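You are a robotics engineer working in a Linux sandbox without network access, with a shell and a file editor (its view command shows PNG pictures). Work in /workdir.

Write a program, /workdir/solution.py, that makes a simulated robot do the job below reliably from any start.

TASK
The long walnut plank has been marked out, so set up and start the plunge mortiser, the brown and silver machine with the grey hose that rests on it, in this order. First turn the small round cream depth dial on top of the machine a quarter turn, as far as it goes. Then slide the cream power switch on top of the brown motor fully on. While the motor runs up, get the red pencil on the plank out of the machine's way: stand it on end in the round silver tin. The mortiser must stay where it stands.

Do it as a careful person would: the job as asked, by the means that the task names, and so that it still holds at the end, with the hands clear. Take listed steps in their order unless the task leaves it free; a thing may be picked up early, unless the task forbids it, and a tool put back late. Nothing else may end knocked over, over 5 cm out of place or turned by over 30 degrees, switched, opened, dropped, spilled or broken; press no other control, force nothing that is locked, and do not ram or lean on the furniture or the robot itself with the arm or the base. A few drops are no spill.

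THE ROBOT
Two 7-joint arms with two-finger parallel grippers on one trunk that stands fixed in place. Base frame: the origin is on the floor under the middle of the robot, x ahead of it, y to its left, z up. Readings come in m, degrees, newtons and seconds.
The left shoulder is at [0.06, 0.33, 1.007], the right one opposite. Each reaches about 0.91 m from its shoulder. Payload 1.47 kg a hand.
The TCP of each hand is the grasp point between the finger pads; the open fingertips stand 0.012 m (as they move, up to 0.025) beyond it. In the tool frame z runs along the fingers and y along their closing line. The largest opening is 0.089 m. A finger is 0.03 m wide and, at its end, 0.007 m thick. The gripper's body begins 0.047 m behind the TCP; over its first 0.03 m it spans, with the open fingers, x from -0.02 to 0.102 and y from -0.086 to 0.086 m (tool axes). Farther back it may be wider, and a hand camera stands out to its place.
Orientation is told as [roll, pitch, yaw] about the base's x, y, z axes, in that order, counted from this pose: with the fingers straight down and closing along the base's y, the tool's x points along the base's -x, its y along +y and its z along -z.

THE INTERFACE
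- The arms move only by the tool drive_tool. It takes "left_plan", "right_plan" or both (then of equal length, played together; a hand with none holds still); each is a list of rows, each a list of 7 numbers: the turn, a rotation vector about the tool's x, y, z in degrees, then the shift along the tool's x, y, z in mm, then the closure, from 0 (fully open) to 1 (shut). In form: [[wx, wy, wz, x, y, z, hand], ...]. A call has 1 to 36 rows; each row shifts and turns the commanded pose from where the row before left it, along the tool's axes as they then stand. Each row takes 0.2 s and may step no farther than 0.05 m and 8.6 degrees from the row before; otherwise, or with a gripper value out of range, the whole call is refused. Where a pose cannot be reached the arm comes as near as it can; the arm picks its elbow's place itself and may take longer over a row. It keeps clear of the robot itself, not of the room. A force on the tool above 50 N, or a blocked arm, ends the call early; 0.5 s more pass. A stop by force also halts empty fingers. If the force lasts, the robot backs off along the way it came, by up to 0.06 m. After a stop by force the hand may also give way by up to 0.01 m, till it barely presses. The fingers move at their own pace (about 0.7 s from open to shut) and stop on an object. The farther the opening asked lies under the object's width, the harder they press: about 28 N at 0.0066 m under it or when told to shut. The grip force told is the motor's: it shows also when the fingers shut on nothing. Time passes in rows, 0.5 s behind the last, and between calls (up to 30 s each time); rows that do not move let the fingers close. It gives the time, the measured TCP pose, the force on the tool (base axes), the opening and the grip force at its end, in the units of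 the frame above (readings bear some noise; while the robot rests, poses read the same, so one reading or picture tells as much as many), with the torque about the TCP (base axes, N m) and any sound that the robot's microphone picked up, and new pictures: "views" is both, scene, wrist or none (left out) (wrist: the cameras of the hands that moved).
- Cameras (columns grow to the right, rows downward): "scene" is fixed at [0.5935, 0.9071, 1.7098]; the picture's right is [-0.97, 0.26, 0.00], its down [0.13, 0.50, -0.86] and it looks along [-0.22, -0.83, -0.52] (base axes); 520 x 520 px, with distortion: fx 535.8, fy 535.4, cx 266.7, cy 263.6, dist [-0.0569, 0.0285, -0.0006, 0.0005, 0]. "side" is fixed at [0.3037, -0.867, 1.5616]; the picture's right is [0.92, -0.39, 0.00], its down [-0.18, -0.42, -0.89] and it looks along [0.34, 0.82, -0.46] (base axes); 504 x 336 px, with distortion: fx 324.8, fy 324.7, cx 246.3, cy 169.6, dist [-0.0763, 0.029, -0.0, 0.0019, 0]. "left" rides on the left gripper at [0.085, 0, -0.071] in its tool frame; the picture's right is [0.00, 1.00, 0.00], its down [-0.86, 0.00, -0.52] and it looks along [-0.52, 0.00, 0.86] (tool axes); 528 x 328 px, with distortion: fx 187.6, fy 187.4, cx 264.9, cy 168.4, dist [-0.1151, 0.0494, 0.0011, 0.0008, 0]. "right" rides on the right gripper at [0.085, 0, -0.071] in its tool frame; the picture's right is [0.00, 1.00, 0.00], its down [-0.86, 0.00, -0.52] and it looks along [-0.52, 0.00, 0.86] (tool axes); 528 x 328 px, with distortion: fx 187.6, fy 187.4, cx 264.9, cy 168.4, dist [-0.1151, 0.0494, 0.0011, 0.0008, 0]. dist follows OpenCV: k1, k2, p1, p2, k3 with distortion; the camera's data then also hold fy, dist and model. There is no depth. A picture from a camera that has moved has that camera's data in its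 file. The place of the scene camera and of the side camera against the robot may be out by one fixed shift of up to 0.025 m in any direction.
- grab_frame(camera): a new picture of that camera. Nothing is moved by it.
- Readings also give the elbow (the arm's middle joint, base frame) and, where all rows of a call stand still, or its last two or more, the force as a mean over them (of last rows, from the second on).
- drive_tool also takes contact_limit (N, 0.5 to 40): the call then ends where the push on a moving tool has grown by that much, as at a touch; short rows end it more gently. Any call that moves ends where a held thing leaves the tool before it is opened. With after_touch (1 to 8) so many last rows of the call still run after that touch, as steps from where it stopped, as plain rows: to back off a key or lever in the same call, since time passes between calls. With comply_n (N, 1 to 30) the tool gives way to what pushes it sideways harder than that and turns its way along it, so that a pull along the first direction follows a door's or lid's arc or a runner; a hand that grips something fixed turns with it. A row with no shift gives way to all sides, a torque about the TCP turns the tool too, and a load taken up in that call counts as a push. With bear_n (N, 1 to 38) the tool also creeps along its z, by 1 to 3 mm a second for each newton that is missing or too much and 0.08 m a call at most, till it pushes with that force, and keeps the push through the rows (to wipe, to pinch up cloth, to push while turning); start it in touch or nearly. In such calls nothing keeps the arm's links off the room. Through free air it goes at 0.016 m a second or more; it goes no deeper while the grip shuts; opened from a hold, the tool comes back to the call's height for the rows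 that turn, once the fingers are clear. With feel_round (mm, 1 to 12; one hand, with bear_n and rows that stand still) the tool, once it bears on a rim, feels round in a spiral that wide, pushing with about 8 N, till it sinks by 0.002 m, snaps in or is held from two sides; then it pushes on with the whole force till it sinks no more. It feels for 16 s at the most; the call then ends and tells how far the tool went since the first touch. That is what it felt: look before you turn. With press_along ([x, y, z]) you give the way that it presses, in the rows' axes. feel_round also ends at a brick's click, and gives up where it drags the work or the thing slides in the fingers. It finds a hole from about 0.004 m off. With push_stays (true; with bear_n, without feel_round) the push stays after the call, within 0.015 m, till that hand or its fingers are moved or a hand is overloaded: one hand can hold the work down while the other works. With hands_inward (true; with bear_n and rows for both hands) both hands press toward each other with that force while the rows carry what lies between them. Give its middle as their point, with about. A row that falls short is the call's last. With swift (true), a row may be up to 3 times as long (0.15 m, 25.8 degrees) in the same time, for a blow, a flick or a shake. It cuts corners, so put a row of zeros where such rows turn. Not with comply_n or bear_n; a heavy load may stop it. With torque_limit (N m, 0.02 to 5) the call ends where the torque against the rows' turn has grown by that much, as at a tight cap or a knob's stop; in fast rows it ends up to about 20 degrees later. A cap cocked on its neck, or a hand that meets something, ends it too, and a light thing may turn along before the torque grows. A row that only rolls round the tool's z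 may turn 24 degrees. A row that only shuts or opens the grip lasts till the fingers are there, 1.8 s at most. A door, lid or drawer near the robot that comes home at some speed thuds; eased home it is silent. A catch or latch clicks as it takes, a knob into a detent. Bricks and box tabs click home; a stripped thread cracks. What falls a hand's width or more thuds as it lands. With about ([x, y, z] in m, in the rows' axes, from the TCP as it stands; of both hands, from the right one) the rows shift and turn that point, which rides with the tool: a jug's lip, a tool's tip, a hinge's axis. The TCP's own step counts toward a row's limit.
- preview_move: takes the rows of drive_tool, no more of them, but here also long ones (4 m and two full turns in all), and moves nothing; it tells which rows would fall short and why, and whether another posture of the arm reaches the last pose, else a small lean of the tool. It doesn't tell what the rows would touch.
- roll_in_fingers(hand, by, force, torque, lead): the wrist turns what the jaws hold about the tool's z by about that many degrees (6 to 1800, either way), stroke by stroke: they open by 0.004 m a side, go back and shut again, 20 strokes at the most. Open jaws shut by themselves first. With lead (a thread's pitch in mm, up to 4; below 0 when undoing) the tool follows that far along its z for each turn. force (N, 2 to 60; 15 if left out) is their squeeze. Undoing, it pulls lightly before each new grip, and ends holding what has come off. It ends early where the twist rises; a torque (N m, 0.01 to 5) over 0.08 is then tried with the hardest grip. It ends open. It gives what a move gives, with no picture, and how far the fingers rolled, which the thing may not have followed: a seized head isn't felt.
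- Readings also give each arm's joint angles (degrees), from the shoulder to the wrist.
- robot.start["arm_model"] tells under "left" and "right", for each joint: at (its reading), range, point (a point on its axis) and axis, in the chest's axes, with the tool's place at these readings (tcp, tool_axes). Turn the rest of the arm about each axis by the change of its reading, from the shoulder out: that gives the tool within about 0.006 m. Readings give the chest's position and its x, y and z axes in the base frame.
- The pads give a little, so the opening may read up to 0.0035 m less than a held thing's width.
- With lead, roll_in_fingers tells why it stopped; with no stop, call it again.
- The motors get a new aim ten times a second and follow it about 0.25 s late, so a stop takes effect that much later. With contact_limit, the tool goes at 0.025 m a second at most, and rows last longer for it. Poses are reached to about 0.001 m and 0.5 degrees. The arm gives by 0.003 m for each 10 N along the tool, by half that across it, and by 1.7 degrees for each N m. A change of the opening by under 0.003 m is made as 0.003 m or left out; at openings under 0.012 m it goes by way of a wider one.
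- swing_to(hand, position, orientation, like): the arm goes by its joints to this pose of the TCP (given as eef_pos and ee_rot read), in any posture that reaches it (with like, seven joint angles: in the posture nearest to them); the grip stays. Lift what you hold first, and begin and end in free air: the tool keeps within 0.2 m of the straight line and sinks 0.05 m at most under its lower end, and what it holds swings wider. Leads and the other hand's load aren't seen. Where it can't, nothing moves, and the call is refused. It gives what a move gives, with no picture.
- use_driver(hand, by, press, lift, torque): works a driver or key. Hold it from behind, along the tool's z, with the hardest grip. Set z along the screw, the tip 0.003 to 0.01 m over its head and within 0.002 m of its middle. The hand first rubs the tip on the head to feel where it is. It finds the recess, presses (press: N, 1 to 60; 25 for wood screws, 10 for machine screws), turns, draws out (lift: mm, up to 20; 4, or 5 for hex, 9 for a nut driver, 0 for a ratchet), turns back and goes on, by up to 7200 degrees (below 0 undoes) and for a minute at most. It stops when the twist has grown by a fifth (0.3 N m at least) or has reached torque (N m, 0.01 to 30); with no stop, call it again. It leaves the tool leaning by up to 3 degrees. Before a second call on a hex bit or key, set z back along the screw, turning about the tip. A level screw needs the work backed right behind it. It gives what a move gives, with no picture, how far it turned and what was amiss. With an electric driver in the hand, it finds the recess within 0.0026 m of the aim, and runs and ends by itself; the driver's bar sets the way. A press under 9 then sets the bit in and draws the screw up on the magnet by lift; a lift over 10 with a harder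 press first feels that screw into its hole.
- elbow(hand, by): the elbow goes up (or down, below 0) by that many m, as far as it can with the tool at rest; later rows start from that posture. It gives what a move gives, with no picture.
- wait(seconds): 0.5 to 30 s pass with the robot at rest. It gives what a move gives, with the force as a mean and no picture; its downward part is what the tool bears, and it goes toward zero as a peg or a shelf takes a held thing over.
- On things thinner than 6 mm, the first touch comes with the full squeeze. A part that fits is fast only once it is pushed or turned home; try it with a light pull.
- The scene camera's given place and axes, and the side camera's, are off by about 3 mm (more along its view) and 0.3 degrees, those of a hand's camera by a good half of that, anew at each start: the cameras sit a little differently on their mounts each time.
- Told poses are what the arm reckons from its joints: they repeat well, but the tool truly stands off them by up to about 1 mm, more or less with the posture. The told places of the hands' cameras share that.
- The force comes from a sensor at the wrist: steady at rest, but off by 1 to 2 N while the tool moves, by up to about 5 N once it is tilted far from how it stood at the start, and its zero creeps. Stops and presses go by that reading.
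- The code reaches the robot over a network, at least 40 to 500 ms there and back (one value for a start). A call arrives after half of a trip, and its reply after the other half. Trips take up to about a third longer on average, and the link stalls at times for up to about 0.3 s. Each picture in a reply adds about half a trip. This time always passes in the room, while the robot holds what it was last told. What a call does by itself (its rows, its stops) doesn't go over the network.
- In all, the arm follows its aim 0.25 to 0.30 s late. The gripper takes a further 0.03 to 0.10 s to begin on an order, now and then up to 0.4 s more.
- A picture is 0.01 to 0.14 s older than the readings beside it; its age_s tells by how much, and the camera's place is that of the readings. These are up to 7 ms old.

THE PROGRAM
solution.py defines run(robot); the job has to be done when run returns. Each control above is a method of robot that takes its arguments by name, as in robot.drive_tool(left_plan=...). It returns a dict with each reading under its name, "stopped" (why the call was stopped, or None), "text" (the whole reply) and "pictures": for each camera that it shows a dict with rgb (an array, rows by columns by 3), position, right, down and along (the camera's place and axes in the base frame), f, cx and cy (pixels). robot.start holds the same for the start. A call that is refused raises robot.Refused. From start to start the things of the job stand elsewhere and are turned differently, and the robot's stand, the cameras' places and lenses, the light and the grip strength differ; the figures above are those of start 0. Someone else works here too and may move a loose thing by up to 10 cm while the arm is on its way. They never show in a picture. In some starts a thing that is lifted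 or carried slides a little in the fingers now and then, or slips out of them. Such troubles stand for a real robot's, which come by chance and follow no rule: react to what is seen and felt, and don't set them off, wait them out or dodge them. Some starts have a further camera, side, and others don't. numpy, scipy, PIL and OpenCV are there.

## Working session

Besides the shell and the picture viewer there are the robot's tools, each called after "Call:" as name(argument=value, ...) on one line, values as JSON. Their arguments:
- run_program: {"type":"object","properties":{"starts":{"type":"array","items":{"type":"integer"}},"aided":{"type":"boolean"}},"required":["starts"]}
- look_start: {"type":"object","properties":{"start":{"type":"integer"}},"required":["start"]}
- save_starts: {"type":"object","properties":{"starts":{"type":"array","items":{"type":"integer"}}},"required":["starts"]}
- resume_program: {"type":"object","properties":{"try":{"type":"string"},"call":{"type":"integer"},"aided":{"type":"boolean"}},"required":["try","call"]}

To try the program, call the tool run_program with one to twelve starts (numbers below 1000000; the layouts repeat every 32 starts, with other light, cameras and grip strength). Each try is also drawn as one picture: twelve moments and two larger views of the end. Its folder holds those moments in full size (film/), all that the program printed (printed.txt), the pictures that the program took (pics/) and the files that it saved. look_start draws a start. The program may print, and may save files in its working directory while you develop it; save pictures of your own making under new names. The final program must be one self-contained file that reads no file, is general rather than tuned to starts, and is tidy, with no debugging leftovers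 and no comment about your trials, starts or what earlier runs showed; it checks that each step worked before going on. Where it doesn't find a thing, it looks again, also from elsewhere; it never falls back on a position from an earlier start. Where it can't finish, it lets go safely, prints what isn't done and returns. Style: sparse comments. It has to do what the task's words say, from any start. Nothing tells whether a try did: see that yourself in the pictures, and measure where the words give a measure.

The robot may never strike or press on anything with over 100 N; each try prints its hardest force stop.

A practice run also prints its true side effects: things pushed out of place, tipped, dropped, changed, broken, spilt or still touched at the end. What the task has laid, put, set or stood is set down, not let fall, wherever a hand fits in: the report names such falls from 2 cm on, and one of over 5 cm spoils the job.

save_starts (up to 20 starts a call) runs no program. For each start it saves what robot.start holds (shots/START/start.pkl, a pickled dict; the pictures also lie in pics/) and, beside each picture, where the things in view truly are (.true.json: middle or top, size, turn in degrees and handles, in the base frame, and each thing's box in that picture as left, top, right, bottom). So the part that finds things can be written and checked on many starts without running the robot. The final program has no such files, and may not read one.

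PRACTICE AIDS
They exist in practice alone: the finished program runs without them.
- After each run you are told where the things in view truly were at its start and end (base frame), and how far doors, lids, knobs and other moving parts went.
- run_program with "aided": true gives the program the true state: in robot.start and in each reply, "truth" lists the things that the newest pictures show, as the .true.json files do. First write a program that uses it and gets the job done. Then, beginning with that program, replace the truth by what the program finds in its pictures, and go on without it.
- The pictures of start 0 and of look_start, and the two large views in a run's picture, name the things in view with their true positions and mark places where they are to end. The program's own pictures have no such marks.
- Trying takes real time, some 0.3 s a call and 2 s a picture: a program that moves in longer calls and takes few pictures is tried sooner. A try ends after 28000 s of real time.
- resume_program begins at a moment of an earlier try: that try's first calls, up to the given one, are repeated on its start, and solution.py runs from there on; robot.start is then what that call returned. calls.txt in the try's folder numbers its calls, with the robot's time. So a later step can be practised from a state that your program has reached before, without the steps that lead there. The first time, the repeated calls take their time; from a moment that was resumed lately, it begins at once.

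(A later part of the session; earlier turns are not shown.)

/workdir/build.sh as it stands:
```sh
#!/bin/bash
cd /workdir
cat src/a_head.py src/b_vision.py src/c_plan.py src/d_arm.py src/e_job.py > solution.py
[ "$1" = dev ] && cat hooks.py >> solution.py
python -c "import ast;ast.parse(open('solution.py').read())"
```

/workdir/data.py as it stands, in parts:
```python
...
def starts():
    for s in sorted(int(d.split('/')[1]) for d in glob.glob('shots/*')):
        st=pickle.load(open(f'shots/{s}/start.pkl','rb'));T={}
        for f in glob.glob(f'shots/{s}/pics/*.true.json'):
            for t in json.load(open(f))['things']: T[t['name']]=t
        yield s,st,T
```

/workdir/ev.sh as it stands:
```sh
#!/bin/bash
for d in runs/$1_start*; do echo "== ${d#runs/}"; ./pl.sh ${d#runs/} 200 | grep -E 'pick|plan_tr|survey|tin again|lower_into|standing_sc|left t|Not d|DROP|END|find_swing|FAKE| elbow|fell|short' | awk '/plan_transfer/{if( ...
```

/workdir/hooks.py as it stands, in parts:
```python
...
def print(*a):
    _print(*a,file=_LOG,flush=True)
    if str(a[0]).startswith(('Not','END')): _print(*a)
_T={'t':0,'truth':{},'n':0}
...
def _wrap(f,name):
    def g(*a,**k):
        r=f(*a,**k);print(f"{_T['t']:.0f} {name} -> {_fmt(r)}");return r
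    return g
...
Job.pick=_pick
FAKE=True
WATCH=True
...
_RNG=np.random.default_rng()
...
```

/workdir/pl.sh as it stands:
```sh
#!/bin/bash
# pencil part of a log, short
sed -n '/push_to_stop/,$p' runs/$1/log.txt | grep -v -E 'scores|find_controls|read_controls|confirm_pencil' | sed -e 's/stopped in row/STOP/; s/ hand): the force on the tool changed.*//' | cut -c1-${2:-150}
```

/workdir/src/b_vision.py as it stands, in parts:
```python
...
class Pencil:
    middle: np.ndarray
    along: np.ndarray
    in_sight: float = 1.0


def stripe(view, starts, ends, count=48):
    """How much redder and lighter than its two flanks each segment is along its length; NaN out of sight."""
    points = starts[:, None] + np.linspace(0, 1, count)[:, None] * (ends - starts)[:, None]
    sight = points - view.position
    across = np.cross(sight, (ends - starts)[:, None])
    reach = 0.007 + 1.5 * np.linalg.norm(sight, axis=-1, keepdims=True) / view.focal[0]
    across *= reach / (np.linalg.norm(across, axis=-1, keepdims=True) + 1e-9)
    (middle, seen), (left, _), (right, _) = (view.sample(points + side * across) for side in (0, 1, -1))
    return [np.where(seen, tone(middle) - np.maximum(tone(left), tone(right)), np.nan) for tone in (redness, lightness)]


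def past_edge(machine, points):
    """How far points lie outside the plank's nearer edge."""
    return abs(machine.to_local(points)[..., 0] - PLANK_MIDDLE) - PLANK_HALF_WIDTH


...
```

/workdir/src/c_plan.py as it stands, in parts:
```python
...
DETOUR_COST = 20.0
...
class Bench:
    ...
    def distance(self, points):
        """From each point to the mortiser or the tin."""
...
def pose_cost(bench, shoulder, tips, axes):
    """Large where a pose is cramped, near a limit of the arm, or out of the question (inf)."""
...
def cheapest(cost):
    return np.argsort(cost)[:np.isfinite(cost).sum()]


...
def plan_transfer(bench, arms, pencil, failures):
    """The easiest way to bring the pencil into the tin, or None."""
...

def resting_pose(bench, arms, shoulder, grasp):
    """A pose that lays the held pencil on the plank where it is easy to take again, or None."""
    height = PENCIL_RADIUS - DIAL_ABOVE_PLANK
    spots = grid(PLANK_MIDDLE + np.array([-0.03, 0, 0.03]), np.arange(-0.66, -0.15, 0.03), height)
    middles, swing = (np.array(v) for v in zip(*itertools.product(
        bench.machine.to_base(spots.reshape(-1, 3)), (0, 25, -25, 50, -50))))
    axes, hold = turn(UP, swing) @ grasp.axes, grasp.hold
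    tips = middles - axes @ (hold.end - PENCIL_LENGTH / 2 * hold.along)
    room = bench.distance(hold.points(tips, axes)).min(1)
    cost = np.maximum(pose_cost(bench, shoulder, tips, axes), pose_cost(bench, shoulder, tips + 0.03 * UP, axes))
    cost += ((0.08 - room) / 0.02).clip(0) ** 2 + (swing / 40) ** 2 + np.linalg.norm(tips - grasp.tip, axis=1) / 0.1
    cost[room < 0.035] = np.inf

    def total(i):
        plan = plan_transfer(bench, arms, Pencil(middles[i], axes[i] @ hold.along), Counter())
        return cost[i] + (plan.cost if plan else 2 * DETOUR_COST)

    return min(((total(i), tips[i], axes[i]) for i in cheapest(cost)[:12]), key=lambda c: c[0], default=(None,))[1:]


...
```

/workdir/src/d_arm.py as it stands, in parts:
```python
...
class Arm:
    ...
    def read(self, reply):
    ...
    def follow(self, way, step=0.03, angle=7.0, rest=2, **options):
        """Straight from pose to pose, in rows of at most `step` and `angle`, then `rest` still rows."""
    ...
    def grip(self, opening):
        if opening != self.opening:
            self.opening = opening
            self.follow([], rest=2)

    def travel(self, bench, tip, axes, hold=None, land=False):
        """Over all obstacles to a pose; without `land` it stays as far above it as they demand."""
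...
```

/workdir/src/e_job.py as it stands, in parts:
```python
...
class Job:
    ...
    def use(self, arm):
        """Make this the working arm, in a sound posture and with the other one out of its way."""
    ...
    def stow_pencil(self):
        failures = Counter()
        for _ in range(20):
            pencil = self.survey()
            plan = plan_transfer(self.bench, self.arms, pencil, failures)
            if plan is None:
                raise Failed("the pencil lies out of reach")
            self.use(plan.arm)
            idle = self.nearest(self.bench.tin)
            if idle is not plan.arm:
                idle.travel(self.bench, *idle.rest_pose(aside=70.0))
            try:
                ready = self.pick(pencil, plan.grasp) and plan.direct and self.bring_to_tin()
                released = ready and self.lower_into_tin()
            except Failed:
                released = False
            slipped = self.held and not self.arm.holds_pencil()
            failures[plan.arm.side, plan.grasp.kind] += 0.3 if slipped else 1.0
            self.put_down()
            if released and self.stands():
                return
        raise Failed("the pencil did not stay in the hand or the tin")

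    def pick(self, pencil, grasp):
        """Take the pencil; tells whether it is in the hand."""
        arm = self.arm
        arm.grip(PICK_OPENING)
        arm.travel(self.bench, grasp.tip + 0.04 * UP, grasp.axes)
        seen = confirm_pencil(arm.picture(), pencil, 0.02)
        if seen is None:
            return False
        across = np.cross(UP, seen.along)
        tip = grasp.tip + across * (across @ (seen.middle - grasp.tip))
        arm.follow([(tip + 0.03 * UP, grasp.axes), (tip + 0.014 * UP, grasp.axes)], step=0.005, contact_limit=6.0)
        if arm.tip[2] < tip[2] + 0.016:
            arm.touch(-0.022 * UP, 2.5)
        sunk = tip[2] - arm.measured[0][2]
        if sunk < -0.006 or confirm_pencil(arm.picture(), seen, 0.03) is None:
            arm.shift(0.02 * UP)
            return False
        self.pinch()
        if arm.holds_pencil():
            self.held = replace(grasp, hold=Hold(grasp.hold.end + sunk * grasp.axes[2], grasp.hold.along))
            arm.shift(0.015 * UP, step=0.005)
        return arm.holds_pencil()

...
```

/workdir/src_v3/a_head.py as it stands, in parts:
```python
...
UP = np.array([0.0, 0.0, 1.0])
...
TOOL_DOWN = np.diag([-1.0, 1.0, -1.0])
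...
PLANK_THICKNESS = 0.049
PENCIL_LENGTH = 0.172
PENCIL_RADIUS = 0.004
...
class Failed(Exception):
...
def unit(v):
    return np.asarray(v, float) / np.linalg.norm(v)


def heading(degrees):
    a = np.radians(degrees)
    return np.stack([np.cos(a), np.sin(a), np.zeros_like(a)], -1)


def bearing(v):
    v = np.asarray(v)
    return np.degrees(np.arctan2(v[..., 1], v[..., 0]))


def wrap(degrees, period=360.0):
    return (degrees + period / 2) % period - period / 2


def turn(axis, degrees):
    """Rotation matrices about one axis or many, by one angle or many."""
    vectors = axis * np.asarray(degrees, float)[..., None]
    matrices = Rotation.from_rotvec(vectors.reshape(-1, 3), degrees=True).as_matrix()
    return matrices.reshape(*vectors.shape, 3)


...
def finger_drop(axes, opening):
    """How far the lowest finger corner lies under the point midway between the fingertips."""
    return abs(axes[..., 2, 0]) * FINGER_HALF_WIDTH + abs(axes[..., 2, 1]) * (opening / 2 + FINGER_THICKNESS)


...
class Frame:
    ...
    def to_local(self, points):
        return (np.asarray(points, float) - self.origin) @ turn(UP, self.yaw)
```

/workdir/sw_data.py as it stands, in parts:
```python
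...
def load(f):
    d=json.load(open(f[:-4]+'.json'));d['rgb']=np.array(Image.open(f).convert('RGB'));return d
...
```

```bash
cd /workdir && nproc && cat > tmc3.py <<'E'
import sys,time,pickle
exec(open('src/a_head.py').read()+open('src/b_vision.py').read()+open('src/c_plan.py').read())
from data import starts
from types import SimpleNamespace as N
from multiprocessing import Pool
arms=[N(side='left',shoulder=np.array([.06,.33,1.007])),N(side='right',shoulder=np.array([.06,-.33,1.007]))]
jobs=[];rng=np.random.default_rng(1)
for s,st,T in starts():
    if s>31: break
    m=Frame(np.r_[T['depth stop dial']['centre'][:2],1.076],bearing(T['mortiser power switch']['axis']))
    b=Bench(m,np.r_[T['brush pot']['top'][:2],1.039]);c=np.array(T['pencil']['centre']);n=0
    while n<30:
        u=rng.uniform(0,1);q=c+u*(b.tin-c)+rng.normal(0,.05,3);q[2]=c[2];al=heading(rng.uniform(0,360))
        off=past_edge(m,q)>0
        if off: q[2]-=PLANK_THICKNESS
        pts=q+np.linspace(-.086,.086,19)[:,None]*al
        if off and (past_edge(m,pts).min()<.004 or m.to_local(q)[0]<0): continue
        if b.distance(pts).min()>.003: n+=1;jobs.append((s,n,b.machine.origin,b.machine.yaw,b.tin,q,al))
def f(j):
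    s,n,o,y,tin,q,al=j;b=Bench(Frame(o,y),tin);p=Pencil(q,al);r=plan_transfer(b,arms,p,Counter())
    return (np.inf,False) if r is None else (r.grasp.cost,r.direct)
if __name__=='__main__':
    R=Pool(2).map(f,jobs);pickle.dump((jobs,R),open('mc3.pkl','wb'))
    c=np.array([r[0] for r in R]);print(len(c),'none',np.isinf(c).mean().round(3),'>15',(c>15).mean().round(3),'>10',(c>10).mean().round(3),'detour',np.mean([not r[1] for r in R]).round(3))
    for j,r in zip(jobs,R):
        if np.isinf(r[0]):
            s,n,o,y,tin,q,al=j;b=Bench(Frame(o,y),tin)
            print(s,n,q.round(2),'local',b.machine.to_local(q)[:2].round(2),'r',np.linalg.norm((q-arms[1].shoulder)[:2]).round(2),'rel',round(abs(wrap(bearing(al)-bearing(q-arms[1].shoulder),180))),'gap',b.distance(q+np.linspace(-.086,.086,19)[:,None]*al).min().round(3))
E
time python tmc3.py
```

```text
2
930 none 0.056 >15 0.071 >10 0.1 detour 0.077
0 19 [ 0.8  -0.39  0.95] local [ 0.12 -0.58] r 0.74 rel 14 gap 0.018
0 27 [ 0.86 -0.2   0.9 ] local [ 0.18 -0.39] r 0.81 rel 79 gap 0.188
0 29 [ 0.74 -0.35  0.95] local [ 0.06 -0.54] r 0.68 rel 29 gap 0.019
2 3 [ 0.8  -0.35  0.9 ] local [ 0.17 -0.54] r 0.74 rel 81 gap 0.051
2 20 [ 0.73 -0.41  0.95] local [ 0.1 -0.6] r 0.68 rel 22 gap 0.006
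2 30 [ 0.83 -0.16  0.9 ] local [ 0.2  -0.35] r 0.79 rel 88 gap 0.203
3 12 [ 0.82 -0.23  0.95] local [ 0.09 -0.46] r 0.77 rel 84 gap 0.059
3 20 [ 0.83 -0.22  0.95] local [ 0.1  -0.45] r 0.78 rel 60 gap 0.04
4 6 [ 0.87 -0.21  0.9 ] local [ 0.19 -0.4 ] r 0.81 rel 74 gap 0.142
4 30 [ 0.88 -0.36  0.9 ] local [ 0.2  -0.55] r 0.82 rel 88 gap 0.062
5 9 [ 0.8  -0.09  0.95] local [ 0.07 -0.33] r 0.77 rel 78 gap 0.021
5 23 [0.86 0.03 0.95] local [ 0.13 -0.2 ] r 0.88 rel 80 gap 0.017
6 30 [ 0.85 -0.19  0.9 ] local [ 0.17 -0.38] r 0.8 rel 73 gap 0.149
7 28 [ 0.81 -0.37  0.9 ] local [ 0.18 -0.5 ] r 0.75 rel 78 gap 0.071
8 9 [ 0.91 -0.32  0.9 ] local [ 0.23 -0.51] r 0.85 rel 65 gap 0.071
11 9 [ 0.87 -0.34  0.95] local [ 0.14 -0.47] r 0.81 rel 88 gap 0.077
12 10 [ 0.77 -0.16  0.95] local [ 0.14 -0.3 ] r 0.73 rel 17 gap 0.009
12 12 [ 0.74 -0.2   0.95] local [ 0.11 -0.33] r 0.69 rel 49 gap 0.006
13 16 [ 0.69 -0.38  0.95] local [ 0.01 -0.51] r 0.63 rel 10 gap 0.004
14 26 [ 0.79 -0.48  0.95] local [ 0.06 -0.66] r 0.74 rel 79 gap 0.011
14 27 [ 0.94 -0.29  0.9 ] local [ 0.21 -0.47] r 0.88 rel 53 gap 0.115
15 8 [ 0.81 -0.32  0.95] local [ 0.13 -0.46] r 0.75 rel 33 gap 0.023
18 2 [ 0.71 -0.4   0.95] local [ 0.03 -0.59] r 0.66 rel 19 gap 0.004
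20 3 [ 0.82 -0.14  0.95] local [ 0.09 -0.38] r 0.78 rel 32 gap 0.012
20 11 [ 0.76 -0.17  0.95] local [ 0.03 -0.4 ] r 0.72 rel 73 gap 0.024
20 27 [ 0.9  -0.22  0.9 ] local [ 0.17 -0.45] r 0.84 rel 80 gap 0.052
20 29 [ 0.8  -0.16  0.95] local [ 0.07 -0.39] r 0.76 rel 30 gap 0.017
21 8 [ 0.8  -0.27  0.95] local [ 0.12 -0.45] r 0.74 rel 69 gap 0.014
21 20 [ 0.82 -0.19  0.95] local [ 0.14 -0.38] r 0.77 rel 82 gap 0.053
23 2 [ 0.92 -0.17  0.9 ] local [ 0.24 -0.31] r 0.88 rel 31 gap 0.111
23 10 [ 0.71 -0.09  0.95] local [ 0.03 -0.22] r 0.69 rel 45 gap 0.023
23 19 [ 0.82 -0.02  0.95] local [ 0.14 -0.16] r 0.82 rel 60 gap 0.012
23 21 [ 0.76 -0.03  0.95] local [ 0.08 -0.16] r 0.76 rel 71 gap 0.009
23 23 [ 0.75 -0.1   0.95] local [ 0.07 -0.24] r 0.72 rel 11 gap 0.01
23 30 [ 0.81 -0.15  0.95] local [ 0.13 -0.29] r 0.78 rel 36 gap 0.025
26 2 [ 0.75 -0.6   0.95] local [ 0.07 -0.79] r 0.75 rel 3 gap 0.014
26 6 [ 0.8  -0.48  0.95] local [ 0.12 -0.67] r 0.76 rel 66 gap 0.031
26 30 [ 0.86 -0.29  0.9 ] local [ 0.18 -0.48] r 0.8 rel 90 gap 0.193
27 1 [ 0.9  -0.37  0.9 ] local [ 0.17 -0.61] r 0.84 rel 86 gap 0.138
27 17 [ 0.8  -0.33  0.95] local [ 0.07 -0.56] r 0.74 rel 64 gap 0.018
27 20 [ 0.79 -0.3   0.95] local [ 0.06 -0.53] r 0.73 rel 2 gap 0.031
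28 21 [ 0.73 -0.19  0.95] local [ 0.05 -0.32] r 0.68 rel 9 gap 0.029
30 4 [0.81 0.01 0.95] local [ 0.13 -0.17] r 0.82 rel 50 gap 0.022
30 5 [ 0.73 -0.02  0.95] local [ 0.05 -0.2 ] r 0.74 rel 22 gap 0.004
30 7 [ 0.72 -0.01  0.95] local [ 0.04 -0.2 ] r 0.73 rel 36 gap 0.007
30 8 [0.85 0.02 0.9 ] local [ 0.17 -0.16] r 0.86 rel 63 gap 0.019
30 13 [ 0.79 -0.05  0.95] local [ 0.11 -0.24] r 0.78 rel 30 gap 0.006
30 20 [ 0.78 -0.04  0.95] local [ 0.1  -0.23] r 0.77 rel 58 gap 0.009
30 22 [0.74 0.07 0.95] local [ 0.06 -0.12] r 0.79 rel 29 gap 0.03
30 23 [0.73 0.02 0.95] local [ 0.05 -0.16] r 0.76 rel 34 gap 0.011
30 24 [ 0.75 -0.01  0.95] local [ 0.07 -0.2 ] r 0.76 rel 3 gap 0.008
31 19 [ 0.8 -0.2  0.9] local [ 0.17 -0.39] r 0.75 rel 79 gap 0.185
real	1m4.034s
user	1m53.891s
sys	0m12.056s
```

```bash
cd /workdir && cat > tmc4.py <<'E'
import sys,time,pickle
src=open('src/a_head.py').read()+open('src/b_vision.py').read()+open('src/c_plan.py').read()
for a,b in zip(sys.argv[1::2],sys.argv[2::2]):
    assert a in src,a
    src=src.replace(a,b)
exec(src)
from types import SimpleNamespace as N
from multiprocessing import Pool
arms=[N(side='left',shoulder=np.array([.06,.33,1.007])),N(side='right',shoulder=np.array([.06,-.33,1.007]))]
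jobs,R=pickle.load(open('mc3.pkl','rb'));jobs=[j for j,r in zip(jobs,R) if np.isinf(r[0])]
def f(j):
    s,n,o,y,tin,q,al=j;b=Bench(Frame(o,y),tin);p=Pencil(q,al);r=plan_transfer(b,arms,p,Counter())
    return np.inf if r is None else r.grasp.cost
R=np.array(Pool(2).map(f,jobs));print(sys.argv[2::2],len(R),'still none',np.isinf(R).sum(),'low',sum(np.isinf(r) and j[5][2]<.93 for r,j in zip(R,jobs)))
E
python tmc4.py "(0, 12, -12, 24, -24)" "(0, 12, -12, 24, -24, 36, -36)"
python tmc4.py "(0.052, 0.040, 0)" "(0.052, 0.040, 0.07, 0, -0.05)"
python tmc4.py "(0, 4, -4, 8, -8)" "(0, 4, -4, 8, -8, 14, -14, 20, -20)"
python tmc4.py "(0, 4, -4, 8, -8)" "(0, 4, -4, 8, -8, 14, -14)"
python tmc4.py "(0, 12, -12, 24, -24)" "(0, 12, -12, 24, -24, 36, -36)" "(0.052, 0.040, 0)" "(0.052, 0.040, 0.07, 0, -0.05)"
python tmc4.py "(0, 12, -12, 24, -24)" "(0, 12, -12, 24, -24, 36, -36)" "(0.052, 0.040, 0)" "(0.052, 0.040, 0.07, 0, -0.05)" "cost[(swivel != 0) & cramped] = np.inf" "pass"
```

```text
['(0, 12, -12, 24, -24, 36, -36)'] 52 still none 43 low 15
['(0.052, 0.040, 0.07, 0, -0.05)'] 52 still none 32 low 15
['(0, 4, -4, 8, -8, 14, -14, 20, -20)'] 52 still none 30 low 15
['(0, 4, -4, 8, -8, 14, -14)'] 52 still none 42 low 15
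['(0, 12, -12, 24, -24, 36, -36)', '(0.052, 0.040, 0.07, 0, -0.05)'] 52 still none 27 low 15
['(0, 12, -12, 24, -24, 36, -36)', '(0.052, 0.040, 0.07, 0, -0.05)', 'pass'] 52 still none 19 low 15
```

```bash
cd /workdir && python tmc4.py "(0.052, 0.040, 0)" "(0.052, 0.040, 0.02, 0, -0.025, -0.05)"; cat > stroke.py <<'E'
@dataclass
class Stroke:
    cost: float
    arm: object
    tip: np.ndarray
    axes: np.ndarray
    shift: np.ndarray


def plan_stroke(bench, arms, pencil):
    """A sweep of the shut fingers that swings a pencil which cannot be taken as it lies; or None."""
    tilt, aside, camera = np.array(list(itertools.product(range(0, 50, 8), (0, 30, -30, 60, -60), range(0, 360, 45)))).T
    strokes = []
    for station, way, length in itertools.product((0.05, -0.05), (1, -1), (0.03, 0.05, 0.07)):
        ahead, contact = way * np.cross(UP, pencil.along), pencil.middle + station * pencil.along
        pivot = contact - np.sign(station) * np.hypot(station, PENCIL_LENGTH / 2) * pencil.along
        along = np.sign(station) * unit(contact + length * ahead - pivot)
        swung = Pencil(pivot + along * (pencil.along @ (pencil.middle - pivot)), along)
        points = swung.middle + np.linspace(-0.5, 0.5, 13)[:, None] * PENCIL_LENGTH * along
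        on_plank = past_edge(bench.machine, pencil.middle) < 0
        if (past_edge(bench.machine, swung.middle) > -0.012 if on_plank else past_edge(bench.machine, points).min() < 0):
            continue
        if bench.distance(points).min() < CLR:
            continue
        plan = plan_transfer(bench, arms, swung, Counter())
        for arm in arms:
            toward = bearing(contact - arm.shoulder) + aside
            axes = turn(heading(toward - 90), tilt) @ turn(UP, toward + camera + 180) @ TOOL_DOWN
            tips = contact - 0.028 * ahead + np.outer(finger_drop(axes, 0.0) - PENCIL_RADIUS, UP)
            shift = (length + 0.015) * ahead
            cost = np.max([pose_cost(bench, arm.shoulder, tips + by, axes) for by in (0.02 * UP, 0, shift / 2, shift)], 0)
            cost += (tilt / 30) ** 2 + (plan.cost if plan else 60)
            cost[axes[:, :, 2] @ ahead > 0.15] = np.inf
            i = cost.argmin()
            strokes.append(Stroke(cost[i], arm, tips[i], axes[i], shift));strokes[-1].swung=swung
    return min((s for s in strokes if np.isfinite(s.cost)), key=lambda s: s.cost, default=None)
CLR=0.004
E
cat > tmc5.py <<'E'
import sys,time,pickle
src=open('src/a_head.py').read()+open('src/b_vision.py').read()+open('src/c_plan.py').read()+open('stroke.py').read()
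for a,b in zip(sys.argv[1::2],sys.argv[2::2]):
    assert a in src,a
    src=src.replace(a,b)
exec(src)
from types import SimpleNamespace as N
from multiprocessing import Pool
arms=[N(side='left',shoulder=np.array([.06,.33,1.007])),N(side='right',shoulder=np.array([.06,-.33,1.007]))]
jobs,R=pickle.load(open('mc3.pkl','rb'));jobs=[j for j,r in zip(jobs,R) if np.isinf(r[0])]
def f(j):
    s,n,o,y,tin,q,al=j;b=Bench(Frame(o,y),tin);p=Pencil(q,al);out=[]
    for k in range(4):
        if plan_transfer(b,arms,p,Counter()): return (s,n,q[2]<.93,True,out)
        st=plan_stroke(b,arms,p)
        if st is None: break
        p=st.swung;out.append((round(st.cost),round(np.degrees(np.arccos(-st.axes[2,2])))))
    return (s,n,q[2]<.93,False,out)
R=Pool(2).map(f,jobs)
print('plank',sum(r[3] for r in R if not r[2]),'of',sum(not r[2] for r in R),'low',sum(r[3] for r in R if r[2]),'of',sum(r[2] for r in R))
print(' '.join(f"{r[0]}/{r[1]}{'L' if r[2] else ''}{'' if r[3] else '!'}{r[4]}".replace(' ','') for r in R))
E
time python tmc5.py
```

```text
['(0.052, 0.040, 0.02, 0, -0.025, -0.05)'] 52 still none 37 low 15
plank 24 of 37 low 0 of 15
0/19![] 0/27L![] 0/29[(12,32)] 2/3L![] 2/20[(16,32)] 2/30L![] 3/12[(2,32)] 3/20[(13,40)] 4/6L![] 4/30L![] 5/9[(3,32)] 5/23[(30,48)] 6/30L![] 7/28L![] 8/9L![] 11/9[(5,40)] 12/10![] 12/12[(10,24)] 13/16[(11,40)] 14/26[(4,32)] 14/27L![] 15/8![] 18/2[(13,32)] 20/3![(65,48),(62,40)] 20/11[(2,24)] 20/27L![] 20/29[(64,40),(33,32)] 21/8[(4,32)] 21/20[(3,32)] 23/2L![] 23/10[(12,24)] 23/19[(12,40)] 23/21[(10,32)] 23/23[(67,48),(30,32)] 23/30![] 26/2![] 26/6[(5,32)] 26/30L![] 27/1L![] 27/17[(5,32)] 27/20![] 28/21[(17,16)] 30/4![] 30/5[(64,32),(22,32)] 30/7[(19,32)] 30/8L![] 30/13![] 30/20![] 30/22![] 30/23![] 30/24![] 31/19L![]
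real	0m31.167s
user	0m51.499s
sys	0m8.537s
```

```bash
cd /workdir && python tmc5.py "(0.05, -0.05), (1, -1), (0.03, 0.05, 0.07)" "(0.07, -0.07, 0.04, -0.04), (1, -1), (0.02, 0.04, 0.06)" | cut -c1-900; python tmc5.py "(0.05, -0.05), (1, -1), (0.03, 0.05, 0.07)" "(0.07, -0.07, 0.04, -0.04), (1, -1), (0.02, 0.04, 0.06)" "CLR=0.004" "CLR=-0.004" "> -0.012 if" "> -0.008 if"  | cut -c1-900;  python tmc5.py "(0.05, -0.05), (1, -1), (0.03, 0.05, 0.07)" "(0.065, -0.065), (1, -1), (0.025, 0.05)" | head -1
```

```text
plank 27 of 37 low 0 of 15
0/19![] 0/27L![] 0/29[(12,32)] 2/3L![] 2/20[(10,32)] 2/30L![(64,32)] 3/12[(3,32)] 3/20[(14,40)] 4/6L![] 4/30L![] 5/9[(2,32)] 5/23[(32,48)] 6/30L![] 7/28L![] 8/9L![] 11/9[(5,40)] 12/10![] 12/12[(8,24)] 13/16[(12,32)] 14/26[(2,24)] 14/27L![] 15/8![(63,24)] 18/2[(10,32)] 20/3![(64,40),(63,40),(62,40)] 20/11[(2,24)] 20/27L![] 20/29[(8,24)] 21/8[(5,32)] 21/20[(3,32)] 23/2L![] 23/10[(11,24)] 23/19[(13,40)] 23/21[(10,40)] 23/23[(65,40),(33,40)] 23/30![] 26/2[(36,32)] 26/6[(6,32)] 26/30L![] 27/1L![] 27/17[(6,32)] 27/20[(33,48)] 28/21[(9,24)] 30/4[(65,48),(63,40),(15,32)] 30/5[(64,32),(20,32)] 30/7[(20,32)] 30/8L![] 30/13![(67,48),(63,40),(64,40)] 30/20![(64,32)] 30/22![] 30/23![] 30/24![] 31/19L![]
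plank 29 of 37 low 0 of 15
0/19![] 0/27L![] 0/29[(12,32)] 2/3L![] 2/20[(10,32)] 2/30L![(64,32)] 3/12[(3,32)] 3/20[(14,40)] 4/6L![] 4/30L![] 5/9[(2,32)] 5/23[(32,48)] 6/30L![] 7/28L![] 8/9L![] 11/9[(5,40)] 12/10![] 12/12[(8,24)] 13/16[(12,32)] 14/26[(2,24)] 14/27L![] 15/8![(63,24)] 18/2[(10,32)] 20/3[(64,40),(63,40),(30,40)] 20/11[(2,24)] 20/27L![] 20/29[(8,24)] 21/8[(5,32)] 21/20[(3,32)] 23/2L![] 23/10[(11,24)] 23/19[(13,40)] 23/21[(10,40)] 23/23[(65,40),(33,40)] 23/30![] 26/2[(36,32)] 26/6[(6,32)] 26/30L![] 27/1L![] 27/17[(6,32)] 27/20[(33,48)] 28/21[(9,24)] 30/4[(65,48),(63,40),(15,32)] 30/5[(64,32),(20,32)] 30/7[(20,32)] 30/8L![] 30/13![(67,48),(63,40),(64,40),(13,40)] 30/20[(13,40)] 30/22![] 30/23![] 30/24![] 31/19L![]
plank 22 of 37 low 0 of 15
```

```bash
cd /workdir && python - <<'E'
p='src/b_vision.py';s=open(p).read()
s=s.replace('''    in_sight: float = 1.0

''','''    in_sight: float = 1.0

    def points(self):
        return self.middle + np.linspace(-0.5, 0.5, 13)[:, None] * PENCIL_LENGTH * self.along

    def pushed(self, station, shift):
        """Where it lies after a sideways push at `station` from its middle; friction sets the pivot."""
        arm = np.sign(station) * np.hypot(station, PENCIL_LENGTH / 2)
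        pivot = self.middle + (station - arm) * self.along
        along = unit(self.along + shift / arm)
        return Pencil(pivot + (arm - station) * along, along)

''',1).replace('''        arm = np.sign(station) * np.hypot(station, PENCIL_LENGTH / 2)
        pivot = self.middle + (station - arm) * self.along
        along = unit(self.along + shift / arm)
        return Pencil(pivot + (arm - station) * along, along)''','''        lever = np.sign(station) * np.hypot(station, PENCIL_LENGTH / 2)
        along = unit(self.along + shift / lever)
        return Pencil(self.middle + (station - lever) * (self.along - along), along)''')
open(p,'w').write(s)
p='src/c_plan.py';s=open(p).read()
s=s.replace('''def resting_pose(''','''@dataclass
class Stroke:
    cost: float
    arm: object
    tip: np.ndarray
    axes: np.ndarray
    shift: np.ndarray


def strokes(bench, arms, pencil):
    """Sweeps of the shut fingers that swing the pencil round on the plank, toward a place where it can be taken."""
    tilt, aside, camera = np.array(list(itertools.product(range(0, 50, 8), range(-60, 61, 30), range(0, 360, 45)))).T
    for station, way, length in itertools.product((0.068, -0.068, 0.04, -0.04), (1, -1), (0.02, 0.04, 0.06)):
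        ahead, contact = way * np.cross(UP, pencil.along), pencil.middle + station * pencil.along
        after, shift = pencil.pushed(station, length * ahead), (length + 0.014) * ahead
        if past_edge(bench.machine, after.middle) > -0.012 or bench.distance(after.points()).min() < 0.002:
            continue
        plan = plan_transfer(bench, arms, after, Counter())
        for arm in arms:
            toward = bearing(contact - arm.shoulder) + aside
            axes = turn(heading(toward - 90), tilt) @ turn(UP, toward + camera + 180) @ TOOL_DOWN
            tips = contact - 0.028 * ahead + np.outer(finger_drop(axes, 0.0) - 0.0015, UP)
            cost = np.max([pose_cost(bench, arm.shoulder, tips + by, axes) for by in (0.02 * UP, 0, shift)], 0)
            cost += (tilt / 30) ** 2 + (plan.cost if plan else 3 * DETOUR_COST)
            # Fingers that point the way they push would ride up on the pencil.
            cost[axes[..., 2] @ ahead > 0.15] = np.inf
            yield from (Stroke(cost[i], arm, tips[i], axes[i], shift) for i in cheapest(cost)[:1])


def resting_pose(''',1)
open(p,'w').write(s)
p='src/e_job.py';s=open(p).read()
s=s.replace('''            if plan is None:
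                raise Failed("the pencil lies out of reach")
''','''            if plan is None:
                self.nudge(pencil)
                continue
''')
s=s.replace('''    def pick(self, pencil, grasp):''','''    def nudge(self, pencil):
        """Swing round a pencil that cannot be taken as it lies."""
        stroke = min(strokes(self.bench, self.arms, pencil), key=lambda s: s.cost, default=None)
        if stroke is None:
            raise Failed("the pencil lies out of reach")
        arm = self.use(stroke.arm)
        arm.grip(0.0)
        arm.travel(self.bench, stroke.tip + 0.02 * UP, stroke.axes)
        arm.follow([(stroke.tip, stroke.axes)], step=0.004, contact_limit=3.0)
        arm.shift(stroke.shift, step=0.004, contact_limit=4.0)
        arm.shift(0.02 * UP, step=0.01)

    def pick(self, pencil, grasp):''',1)
open(p,'w').write(s)
s=open('hooks.py').read()
s=s.replace('FAKE=True','FAKE=False')
s+='''
Job.nudge=_wrap(Job.nudge,'nudge')
_pushed=Pencil.pushed
_strokes=strokes
def strokes(b,a,p):
    global plan_transfer
    keep,plan_transfer=plan_transfer,_pt
    L=list(_strokes(b,a,p));plan_transfer=keep
    if FORCE_NUDGE and L:
        for s in L: s.cost=min(s.cost,40)/10+_RNG.random()*2
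    if L:
        s=min(L,key=lambda s:s.cost);st=float((s.tip-p.middle)@p.along);q=p.pushed(st,s.shift*(1-.014/np.linalg.norm(s.shift)))
        print('   STROKE',round(s.cost,1),s.arm.side,'tilt',round(np.degrees(np.arccos(-s.axes[2,2]))),'station',round(st,3),'shift',s.shift.round(3),'from',p.middle.round(3),round(bearing(p.along)),'to',q.middle.round(3),round(bearing(q.along)))
    return L
FORCE_NUDGE=0
_pt3=plan_transfer
def plan_transfer(b,a,p,f):
    if sys._getframe(1).f_code.co_name=='stow_pencil' and _T.get('nudged',0)<FORCE_NUDGE:
        _T['nudged']=_T.get('nudged',0)+1;return None
    return _pt3(b,a,p,f)
RESUME=True
if RESUME:
    def _loc(s):
        s.bench=Bench(Frame(np.array([.73,.135,1.0765]),0.0));s.arm=s.arms[1]
        for a in s.arms: a.unfolded=True
    Job.locate_mortiser=_loc;Job.turn_dial=Job.slide_switch=lambda s:None
'''
open('hooks.py','w').write(s)
E
./build.sh dev; grep -n 'fit_mortiser' runs/033_start11/log.txt | cut -c1-150; tail -5 runs/033_start11/calls.txt
```

```text
18:30 fit_mortiser -> (F<[0.7296, 0.1351, 1.075] -0.08947>,[-0.0003, -0.0001, -0.0002],0.04701)
25:41 fit_mortiser -> (F<[0.7294, 0.1351, 1.0775] -0.08862>,[-0.0003, -0.0001, -0.0002],0.04635)
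160 375.8 s drive_tool
161 376.1 s grab_frame
162 379.2 s drive_tool
163 379.6 s grab_frame
164 386.4 s drive_tool
```

```bash
cd /workdir && sed -i 's/\[.73,.135,1.0765\]/[.7294,.1351,1.0775]/' hooks.py && ./build.sh dev
```

```text
(no output)
```

Call:
resume_program(try="033_start11", call=162, aided=true)

```text
start 11: the program ran to its end; ended at 527 s after 62 calls; force stops 0; side effects: none; picture: runs/034_start11/film.png
truly, at the start (base frame, m): depth stop dial middle [0.73, 0.135, 1.067], turned to 0.0 degrees (shut 0.0, open 90.0); mortiser power switch middle [0.684, 0.135, 1.065], slid to 0.0 (shut 0.0, open 0.014); pencil middle [0.773, -0.3, 0.953], turned -148.0 degrees; brush pot top [0.838, -0.15, 0.953], turned -177.0 degrees; steel machine stand middle [-0.252, 1.529, 0.925], turned 0.0 degrees
truly, at the end (base frame, m): depth stop dial middle [0.73, 0.135, 1.067], turned to 90.0 degrees (shut 0.0, open 90.0); mortiser power switch middle [0.698, 0.135, 1.065], slid to 0.014 (shut 0.0, open 0.014); pencil middle [0.816, -0.149, 1.037], turned -180.0 degrees; brush pot top [0.838, -0.15, 0.953], turned -177.0 degrees; steel machine stand middle [-0.252, 1.529, 0.925], turned 0.0 degrees
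truly, parts that move: depth stop dial turns from 0 (shut) to 90 (open) degrees: 0 at the start, 0 to 90 on the way, 90 at the end; mortiser power switch slides from 0 (shut) to 14 (open) mm: 0 at the start, 0 to 14 on the way, 14 at the end; mortiser grip slides from 0 (shut) to 44 (open) mm: -0 at the start, -0 to -0 on the way, -0 at the end; fence lock lever turns from 0 (shut) to 70 (open) degrees: 0 at the start, 0 to 0 on the way, 0 at the end; mortiser fence turns from 0 (shut) to 45 (open) degrees: -0 at the start, -0 to -0 on the way, -0 at the end; small clamp trigger turns from 0 (shut) to 13 (open) degrees: -0 at the start, -0 to -0 on the way, -0 at the end; small clamp jaw slides from -30 (shut) to 90 (open) mm: -0 at the start, -0 to -0 on the way, -0 at the end; box lid turns from 0 (shut) to 150 (open) degrees: 6.3 at the start, 6.3 to 6.3 on the way, 6.3 at the end
END t 526.7 calls 62
```

```bash
cd /workdir && ./ev.sh 034; ./pl.sh 034_start11 170 >/dev/null; grep -E -A9 'STROKE' runs/034_start11/log.txt | grep -E 'STROKE|drive|TRUTH' | cut -c1-170; sed -i 's/^RESUME=True/RESUME=False/; s/^FORCE_NUDGE=0/FORCE_NUDGE=3/' hooks.py && ./build.sh dev
```

```text
== 034_start11

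   STROKE 1.7 right tilt 24 station -0.04 shift [-0.054 -0.005  0.   ] from [ 0.798 -0.235  0.954] 96 to [ 0.776 -0.233  0.954] 73
  #5 390 drive r 2 p[0.7274, -0.2362, 1.1743] q[8, 18, 2, 72, -6, 60, 11] F[-0.44, -0.21, 0.27] Tz0.0 w0.0  
  #6 395 drive r 21 p[0.8214, -0.2731, 1.0082] q[9, 45, -10, 55, 8, 57, 87] F[-0.2, -0.23, 0.25] Tz0.01 w0.0  
  #7 398 drive r 10 p[0.8212, -0.2732, 0.9788] q[10, 44, -10, 60, 8, 52, 86] F[-0.43, -0.25, 0.1] Tz0.01 w0.0  
  #8 402 drive r 16 p[0.7676, -0.2782, 0.9791] q[12, 31, -10, 82, 8, 43, 86] F[-0.27, -0.2, 0.27] Tz0.0 w0.0  
   TRUTH pencil [[0.776, -0.237, 0.953], -84.0, 0]
  #9 404 drive r 4 p[0.7676, -0.2783, 0.9991] q[12, 30, -11, 80, 8, 46, 86] F[-0.29, -0.28, 0.27] Tz0.01 w0.0  
  #10 409 drive r 22 p[0.7048, -0.2254, 1.2464] q[11, 19, 0, 58, -6, 72, 12] F[-0.38, -0.3, 0.16] Tz0.04 w0.0  
  #11 411 drive r 2 p[0.7049, -0.2253, 1.2463] q[11, 19, 0, 58, -6, 72, 12] F[-0.48, -0.49, 0.06] Tz0.03 w0.0888  
```

Call:
run_program(starts=[5,30,20,14,29,12], aided=true)

```text
start 5: the program ran to its end; ended at 329 s after 137 calls; force stops 0; side effects: none; picture: runs/035_start5/film.png
truly, at the start (base frame, m): depth stop dial middle [0.73, 0.235, 1.067], turned to 0.0 degrees (shut 0.0, open 90.0); mortiser power switch middle [0.684, 0.235, 1.065], slid to 0.0 (shut 0.0, open 0.014); pencil middle [0.743, 0.052, 0.953], turned -135.0 degrees; brush pot top [0.846, -0.079, 0.953], turned -163.0 degrees; steel machine stand middle [-0.252, 1.629, 0.925], turned 0.0 degrees
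truly, at the end (base frame, m): depth stop dial middle [0.73, 0.235, 1.067], turned to 90.0 degrees (shut 0.0, open 90.0); mortiser power switch middle [0.698, 0.235, 1.065], slid to 0.014 (shut 0.0, open 0.014); pencil middle [0.86, -0.067, 1.03], turned 50.0 degrees; brush pot top [0.846, -0.079, 0.953], turned -163.0 degrees; steel machine stand middle [-0.252, 1.629, 0.925], turned 0.0 degrees; mortiser grip middle [0.639, 0.235, 1.012], slid to -0.0 (shut 0.0, open 0.044)
truly, parts that move: depth stop dial turns from 0 (shut) to 90 (open) degrees: 0 at the start, 0 to 90 on the way, 90 at the end; mortiser power switch slides from 0 (shut) to 14 (open) mm: 0 at the start, 0 to 14 on the way, 14 at the end; mortiser grip slides from 0 (shut) to 44 (open) mm: -0 at the start, -0 to -0 on the way, -0 at the end; fence lock lever turns from 0 (shut) to 70 (open) degrees: 0 at the start, 0 to 0 on the way, 0 at the end; mortiser fence turns from 0 (shut) to 45 (open) degrees: -0 at the start, -0 to -0 on the way, -0 at the end; small clamp jaw slides from -30 (shut) to 90 (open) mm: -0 at the start, -0 to -0 on the way, -0 at the end
END t 329.0 calls 137

start 30: the program ran to its end; ended at 342 s after 129 calls; force stops 0; side effects: none; picture: runs/035_start30/film.png
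truly, at the start (base frame, m): depth stop dial middle [0.68, 0.185, 1.067], turned to 0.0 degrees (shut 0.0, open 90.0); mortiser power switch middle [0.634, 0.185, 1.065], slid to 0.0 (shut 0.0, open 0.014); pencil middle [0.734, 0.024, 0.953], turned -20.0 degrees; brush pot top [0.733, -0.067, 0.953], turned -178.0 degrees; steel machine stand middle [-0.302, 1.579, 0.925], turned 0.0 degrees; mortiser grip middle [0.589, 0.185, 1.012], slid to -0.0 (shut 0.0, open 0.044)
truly, at the end (base frame, m): depth stop dial middle [0.68, 0.185, 1.067], turned to 90.0 degrees (shut 0.0, open 90.0); mortiser power switch middle [0.648, 0.185, 1.065], slid to 0.014 (shut 0.0, open 0.014); pencil middle [0.716, -0.068, 1.029], turned -6.0 degrees; brush pot top [0.733, -0.067, 0.953], turned -178.0 degrees; steel machine stand middle [-0.302, 1.579, 0.925], turned 0.0 degrees; mortiser grip middle [0.589, 0.185, 1.012], slid to -0.0 (shut 0.0, open 0.044); mortiser cord middle [0.552, 0.416, 0.902]; dust hose middle [0.799, 0.462, 1.496]
truly, parts that move: depth stop dial turns from 0 (shut) to 90 (open) degrees: 0 at the start, 0 to 90 on the way, 90 at the end; mortiser power switch slides from 0 (shut) to 14 (open) mm: 0 at the start, 0 to 14 on the way, 14 at the end; mortiser grip slides from 0 (shut) to 44 (open) mm: -0 at the start, -0 to -0 on the way, -0 at the end; fence lock lever turns from 0 (shut) to 70 (open) degrees: 0 at the start, 0 to 0 on the way, 0 at the end; mortiser fence turns from 0 (shut) to 45 (open) degrees: -0 at the start, -0 to -0 on the way, -0 at the end; small clamp jaw slides from -30 (shut) to 90 (open) mm: -0 at the start, -0 to -0 on the way, -0 at the end
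END t 342.1 calls 129

start 20: the program ran to its end; ended at 301 s after 119 calls; force stops 0; side effects: none; picture: runs/035_start20/film.png
truly, at the start (base frame, m): depth stop dial middle [0.73, 0.235, 1.067], turned to 0.0 degrees (shut 0.0, open 90.0); mortiser power switch middle [0.684, 0.235, 1.065], slid to 0.0 (shut 0.0, open 0.014); pencil middle [0.778, -0.081, 0.953], turned -149.0 degrees; brush pot top [0.813, -0.207, 0.953], turned 121.0 degrees; steel machine stand middle [-0.252, 1.629, 0.925], turned 0.0 degrees
truly, at the end (base frame, m): depth stop dial middle [0.73, 0.235, 1.067], turned to 90.0 degrees (shut 0.0, open 90.0); mortiser power switch middle [0.698, 0.235, 1.065], slid to 0.014 (shut 0.0, open 0.014); pencil middle [0.814, -0.207, 1.039], turned 12.0 degrees; brush pot top [0.813, -0.207, 0.953], turned 121.0 degrees; steel machine stand middle [-0.252, 1.629, 0.925], turned 0.0 degrees; mortiser grip middle [0.639, 0.235, 1.012], slid to -0.0 (shut 0.0, open 0.044)
truly, parts that move: depth stop dial turns from 0 (shut) to 90 (open) degrees: 0 at the start, 0 to 90 on the way, 90 at the end; mortiser power switch slides from 0 (shut) to 14 (open) mm: 0 at the start, 0 to 14 on the way, 14 at the end; mortiser grip slides from 0 (shut) to 44 (open) mm: -0 at the start, -0 to -0 on the way, -0 at the end; fence lock lever turns from 0 (shut) to 70 (open) degrees: 0 at the start, 0 to 0 on the way, 0 at the end; mortiser fence turns from 0 (shut) to 45 (open) degrees: -0 at the start, -0 to -0 on the way, -0 at the end; small clamp jaw slides from -30 (shut) to 90 (open) mm: -0 at the start, -0 to -0 on the way, -0 at the end; small clamp release slides from 0 (shut) to 4 (open) mm: -0 at the start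, -0 to -0 on the way, -0 at the end; small clamp trigger turns from 0 (shut) to 13 (open) degrees: -0 at the start, -0 to -0 on the way, -0 at the end
END t 301.4 calls 119

start 14: the program ran to its end; ended at 441 s after 185 calls; force stops 0; side effects: none; picture: runs/035_start14/film.png
truly, at the start (base frame, m): depth stop dial middle [0.73, 0.185, 1.067], turned to 0.0 degrees (shut 0.0, open 90.0); mortiser power switch middle [0.684, 0.185, 1.065], slid to 0.0 (shut 0.0, open 0.014); pencil middle [0.791, -0.11, 0.953], turned 67.0 degrees; brush pot top [0.829, -0.49, 0.953], turned 14.0 degrees; steel machine stand middle [-0.252, 1.579, 0.925], turned 0.0 degrees
truly, at the end (base frame, m): depth stop dial middle [0.73, 0.185, 1.067], turned to 90.0 degrees (shut 0.0, open 90.0); mortiser power switch middle [0.698, 0.185, 1.065], slid to 0.014 (shut 0.0, open 0.014); pencil middle [0.951, -0.44, 0.928], turned -3.0 degrees; brush pot top [0.829, -0.49, 0.953], turned 14.0 degrees; steel machine stand middle [-0.252, 1.579, 0.925], turned 0.0 degrees; mortiser grip middle [0.639, 0.185, 1.012], slid to -0.0 (shut 0.0, open 0.044)
truly, parts that move: depth stop dial turns from 0 (shut) to 90 (open) degrees: 0 at the start, 0 to 90 on the way, 90 at the end; mortiser power switch slides from 0 (shut) to 14 (open) mm: 0 at the start, 0 to 14 on the way, 14 at the end; mortiser grip slides from 0 (shut) to 44 (open) mm: -0 at the start, -0 to -0 on the way, -0 at the end; fence lock lever turns from 0 (shut) to 70 (open) degrees: 0 at the start, 0 to 0 on the way, 0 at the end; mortiser fence turns from 0 (shut) to 45 (open) degrees: -0 at the start, -0 to -0 on the way, -0 at the end; small clamp jaw slides from -30 (shut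) to 90 (open) mm: -0 at the start, -0 to -0 on the way, -0 at the end
Not done: standing the pencil in the tin (the pencil lies out of reach).
END t 441.1 calls 185

start 29: the program ran to its end; ended at 283 s after 102 calls; force stops 0; side effects: none; picture: runs/035_start29/film.png
truly, at the start (base frame, m): depth stop dial middle [0.612, -0.279, 1.067], turned to 0.0 degrees (shut 0.0, open 90.0); mortiser power switch middle [0.579, -0.247, 1.065], slid to 0.0 (shut 0.0, open 0.014); pencil middle [0.335, -0.583, 0.953], turned 143.0 degrees; brush pot top [0.442, -0.541, 0.953], turned -162.0 degrees; steel machine stand middle [0.902, 1.401, 0.925], turned -45.0 degrees; mortiser grip middle [0.548, -0.215, 1.012], slid to -0.0 (shut 0.0, open 0.044)
truly, at the end (base frame, m): depth stop dial middle [0.612, -0.279, 1.067], turned to 90.0 degrees (shut 0.0, open 90.0); mortiser power switch middle [0.589, -0.256, 1.065], slid to 0.014 (shut 0.0, open 0.014); pencil middle [0.218, -0.569, 0.904], turned 55.0 degrees; brush pot top [0.442, -0.541, 0.953], turned -162.0 degrees; steel machine stand middle [0.902, 1.401, 0.925], turned -45.0 degrees; brush tin middle [0.442, -0.541, 0.994], turned -162.0 degrees; fence lock lever middle [0.604, -0.364, 1.024], turned to 0.0 degrees (shut 0.0, open 70.0); mortiser grip middle [0.548, -0.215, 1.012], slid to -0.0 (shut 0.0, open 0.044); plunge mortiser middle [0.595, -0.289, 1.02], turned -45.0 degrees; mortiser fence middle [0.744, -0.414, 1.021], turned to -0.0 degrees (shut 0.0, open 45.0)
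truly, parts that move: depth stop dial turns from 0 (shut) to 90 (open) degrees: 0 at the start, 0 to 90 on the way, 90 at the end; mortiser power switch slides from 0 (shut) to 14 (open) mm: 0 at the start, 0 to 14 on the way, 14 at the end; mortiser grip slides from 0 (shut) to 44 (open) mm: -0 at the start, -0 to -0 on the way, -0 at the end; fence lock lever turns from 0 (shut) to 70 (open) degrees: 0 at the start, 0 to 0 on the way, 0 at the end; mortiser fence turns from 0 (shut) to 45 (open) degrees: -0 at the start, -0 to -0 on the way, -0 at the end; small clamp trigger turns from 0 (shut) to 13 (open) degrees: -0 at the start, -0 to -0 on the way, -0 at the end; small clamp jaw slides from -30 (shut) to 90 (open) mm: -0 at the start, -0 to -0 on the way, -0 at the end; small clamp release slides from 0 (shut) to 4 (open) mm: -0 at the start, -0 to -0 on the way, -0 at the end
Not done: standing the pencil in the tin (the pencil lies out of reach).
END t 282.5 calls 102

start 12: the program ran to its end; ended at 289 s after 116 calls; force stops 0; side effects: none; picture: runs/035_start12/film.png
truly, at the start (base frame, m): depth stop dial middle [0.63, 0.135, 1.067], turned to 0.0 degrees (shut 0.0, open 90.0); mortiser power switch middle [0.584, 0.135, 1.065], slid to 0.0 (shut 0.0, open 0.014); pencil middle [0.652, -0.245, 0.953], turned 7.0 degrees; brush pot top [0.73, -0.14, 0.953], turned -27.0 degrees; steel machine stand middle [-0.352, 1.529, 0.925], turned 0.0 degrees
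truly, at the end (base frame, m): depth stop dial middle [0.63, 0.135, 1.067], turned to 90.0 degrees (shut 0.0, open 90.0); mortiser power switch middle [0.598, 0.135, 1.065], slid to 0.014 (shut 0.0, open 0.014); pencil middle [0.714, -0.136, 1.029], turned -21.0 degrees; brush pot top [0.73, -0.14, 0.953], turned -27.0 degrees; steel machine stand middle [-0.352, 1.529, 0.925], turned 0.0 degrees; dust hose middle [0.749, 0.412, 1.496]; mortiser cord middle [0.502, 0.366, 0.902]; mortiser grip middle [0.539, 0.135, 1.012], slid to -0.0 (shut 0.0, open 0.044); mortiser plug middle [0.77, 0.448, 1.56], turned 0.0 degrees
truly, parts that move: depth stop dial turns from 0 (shut) to 90 (open) degrees: 0 at the start, 0 to 90 on the way, 90 at the end; mortiser power switch slides from 0 (shut) to 14 (open) mm: 0 at the start, 0 to 14 on the way, 14 at the end; mortiser grip slides from 0 (shut) to 44 (open) mm: -0 at the start, -0 to -0 on the way, -0 at the end; fence lock lever turns from 0 (shut) to 70 (open) degrees: 0 at the start, 0 to 0 on the way, 0 at the end; mortiser fence turns from 0 (shut) to 45 (open) degrees: -0 at the start, -0 to -0 on the way, -0 at the end; small clamp jaw slides from -30 (shut) to 90 (open) mm: -0 at the start, -0 to -0 on the way, -0 at the end; small clamp trigger turns from 0 (shut) to 13 (open) degrees: -0 at the start, -0 to -0 on the way, -0 at the end
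END t 288.8 calls 116
```

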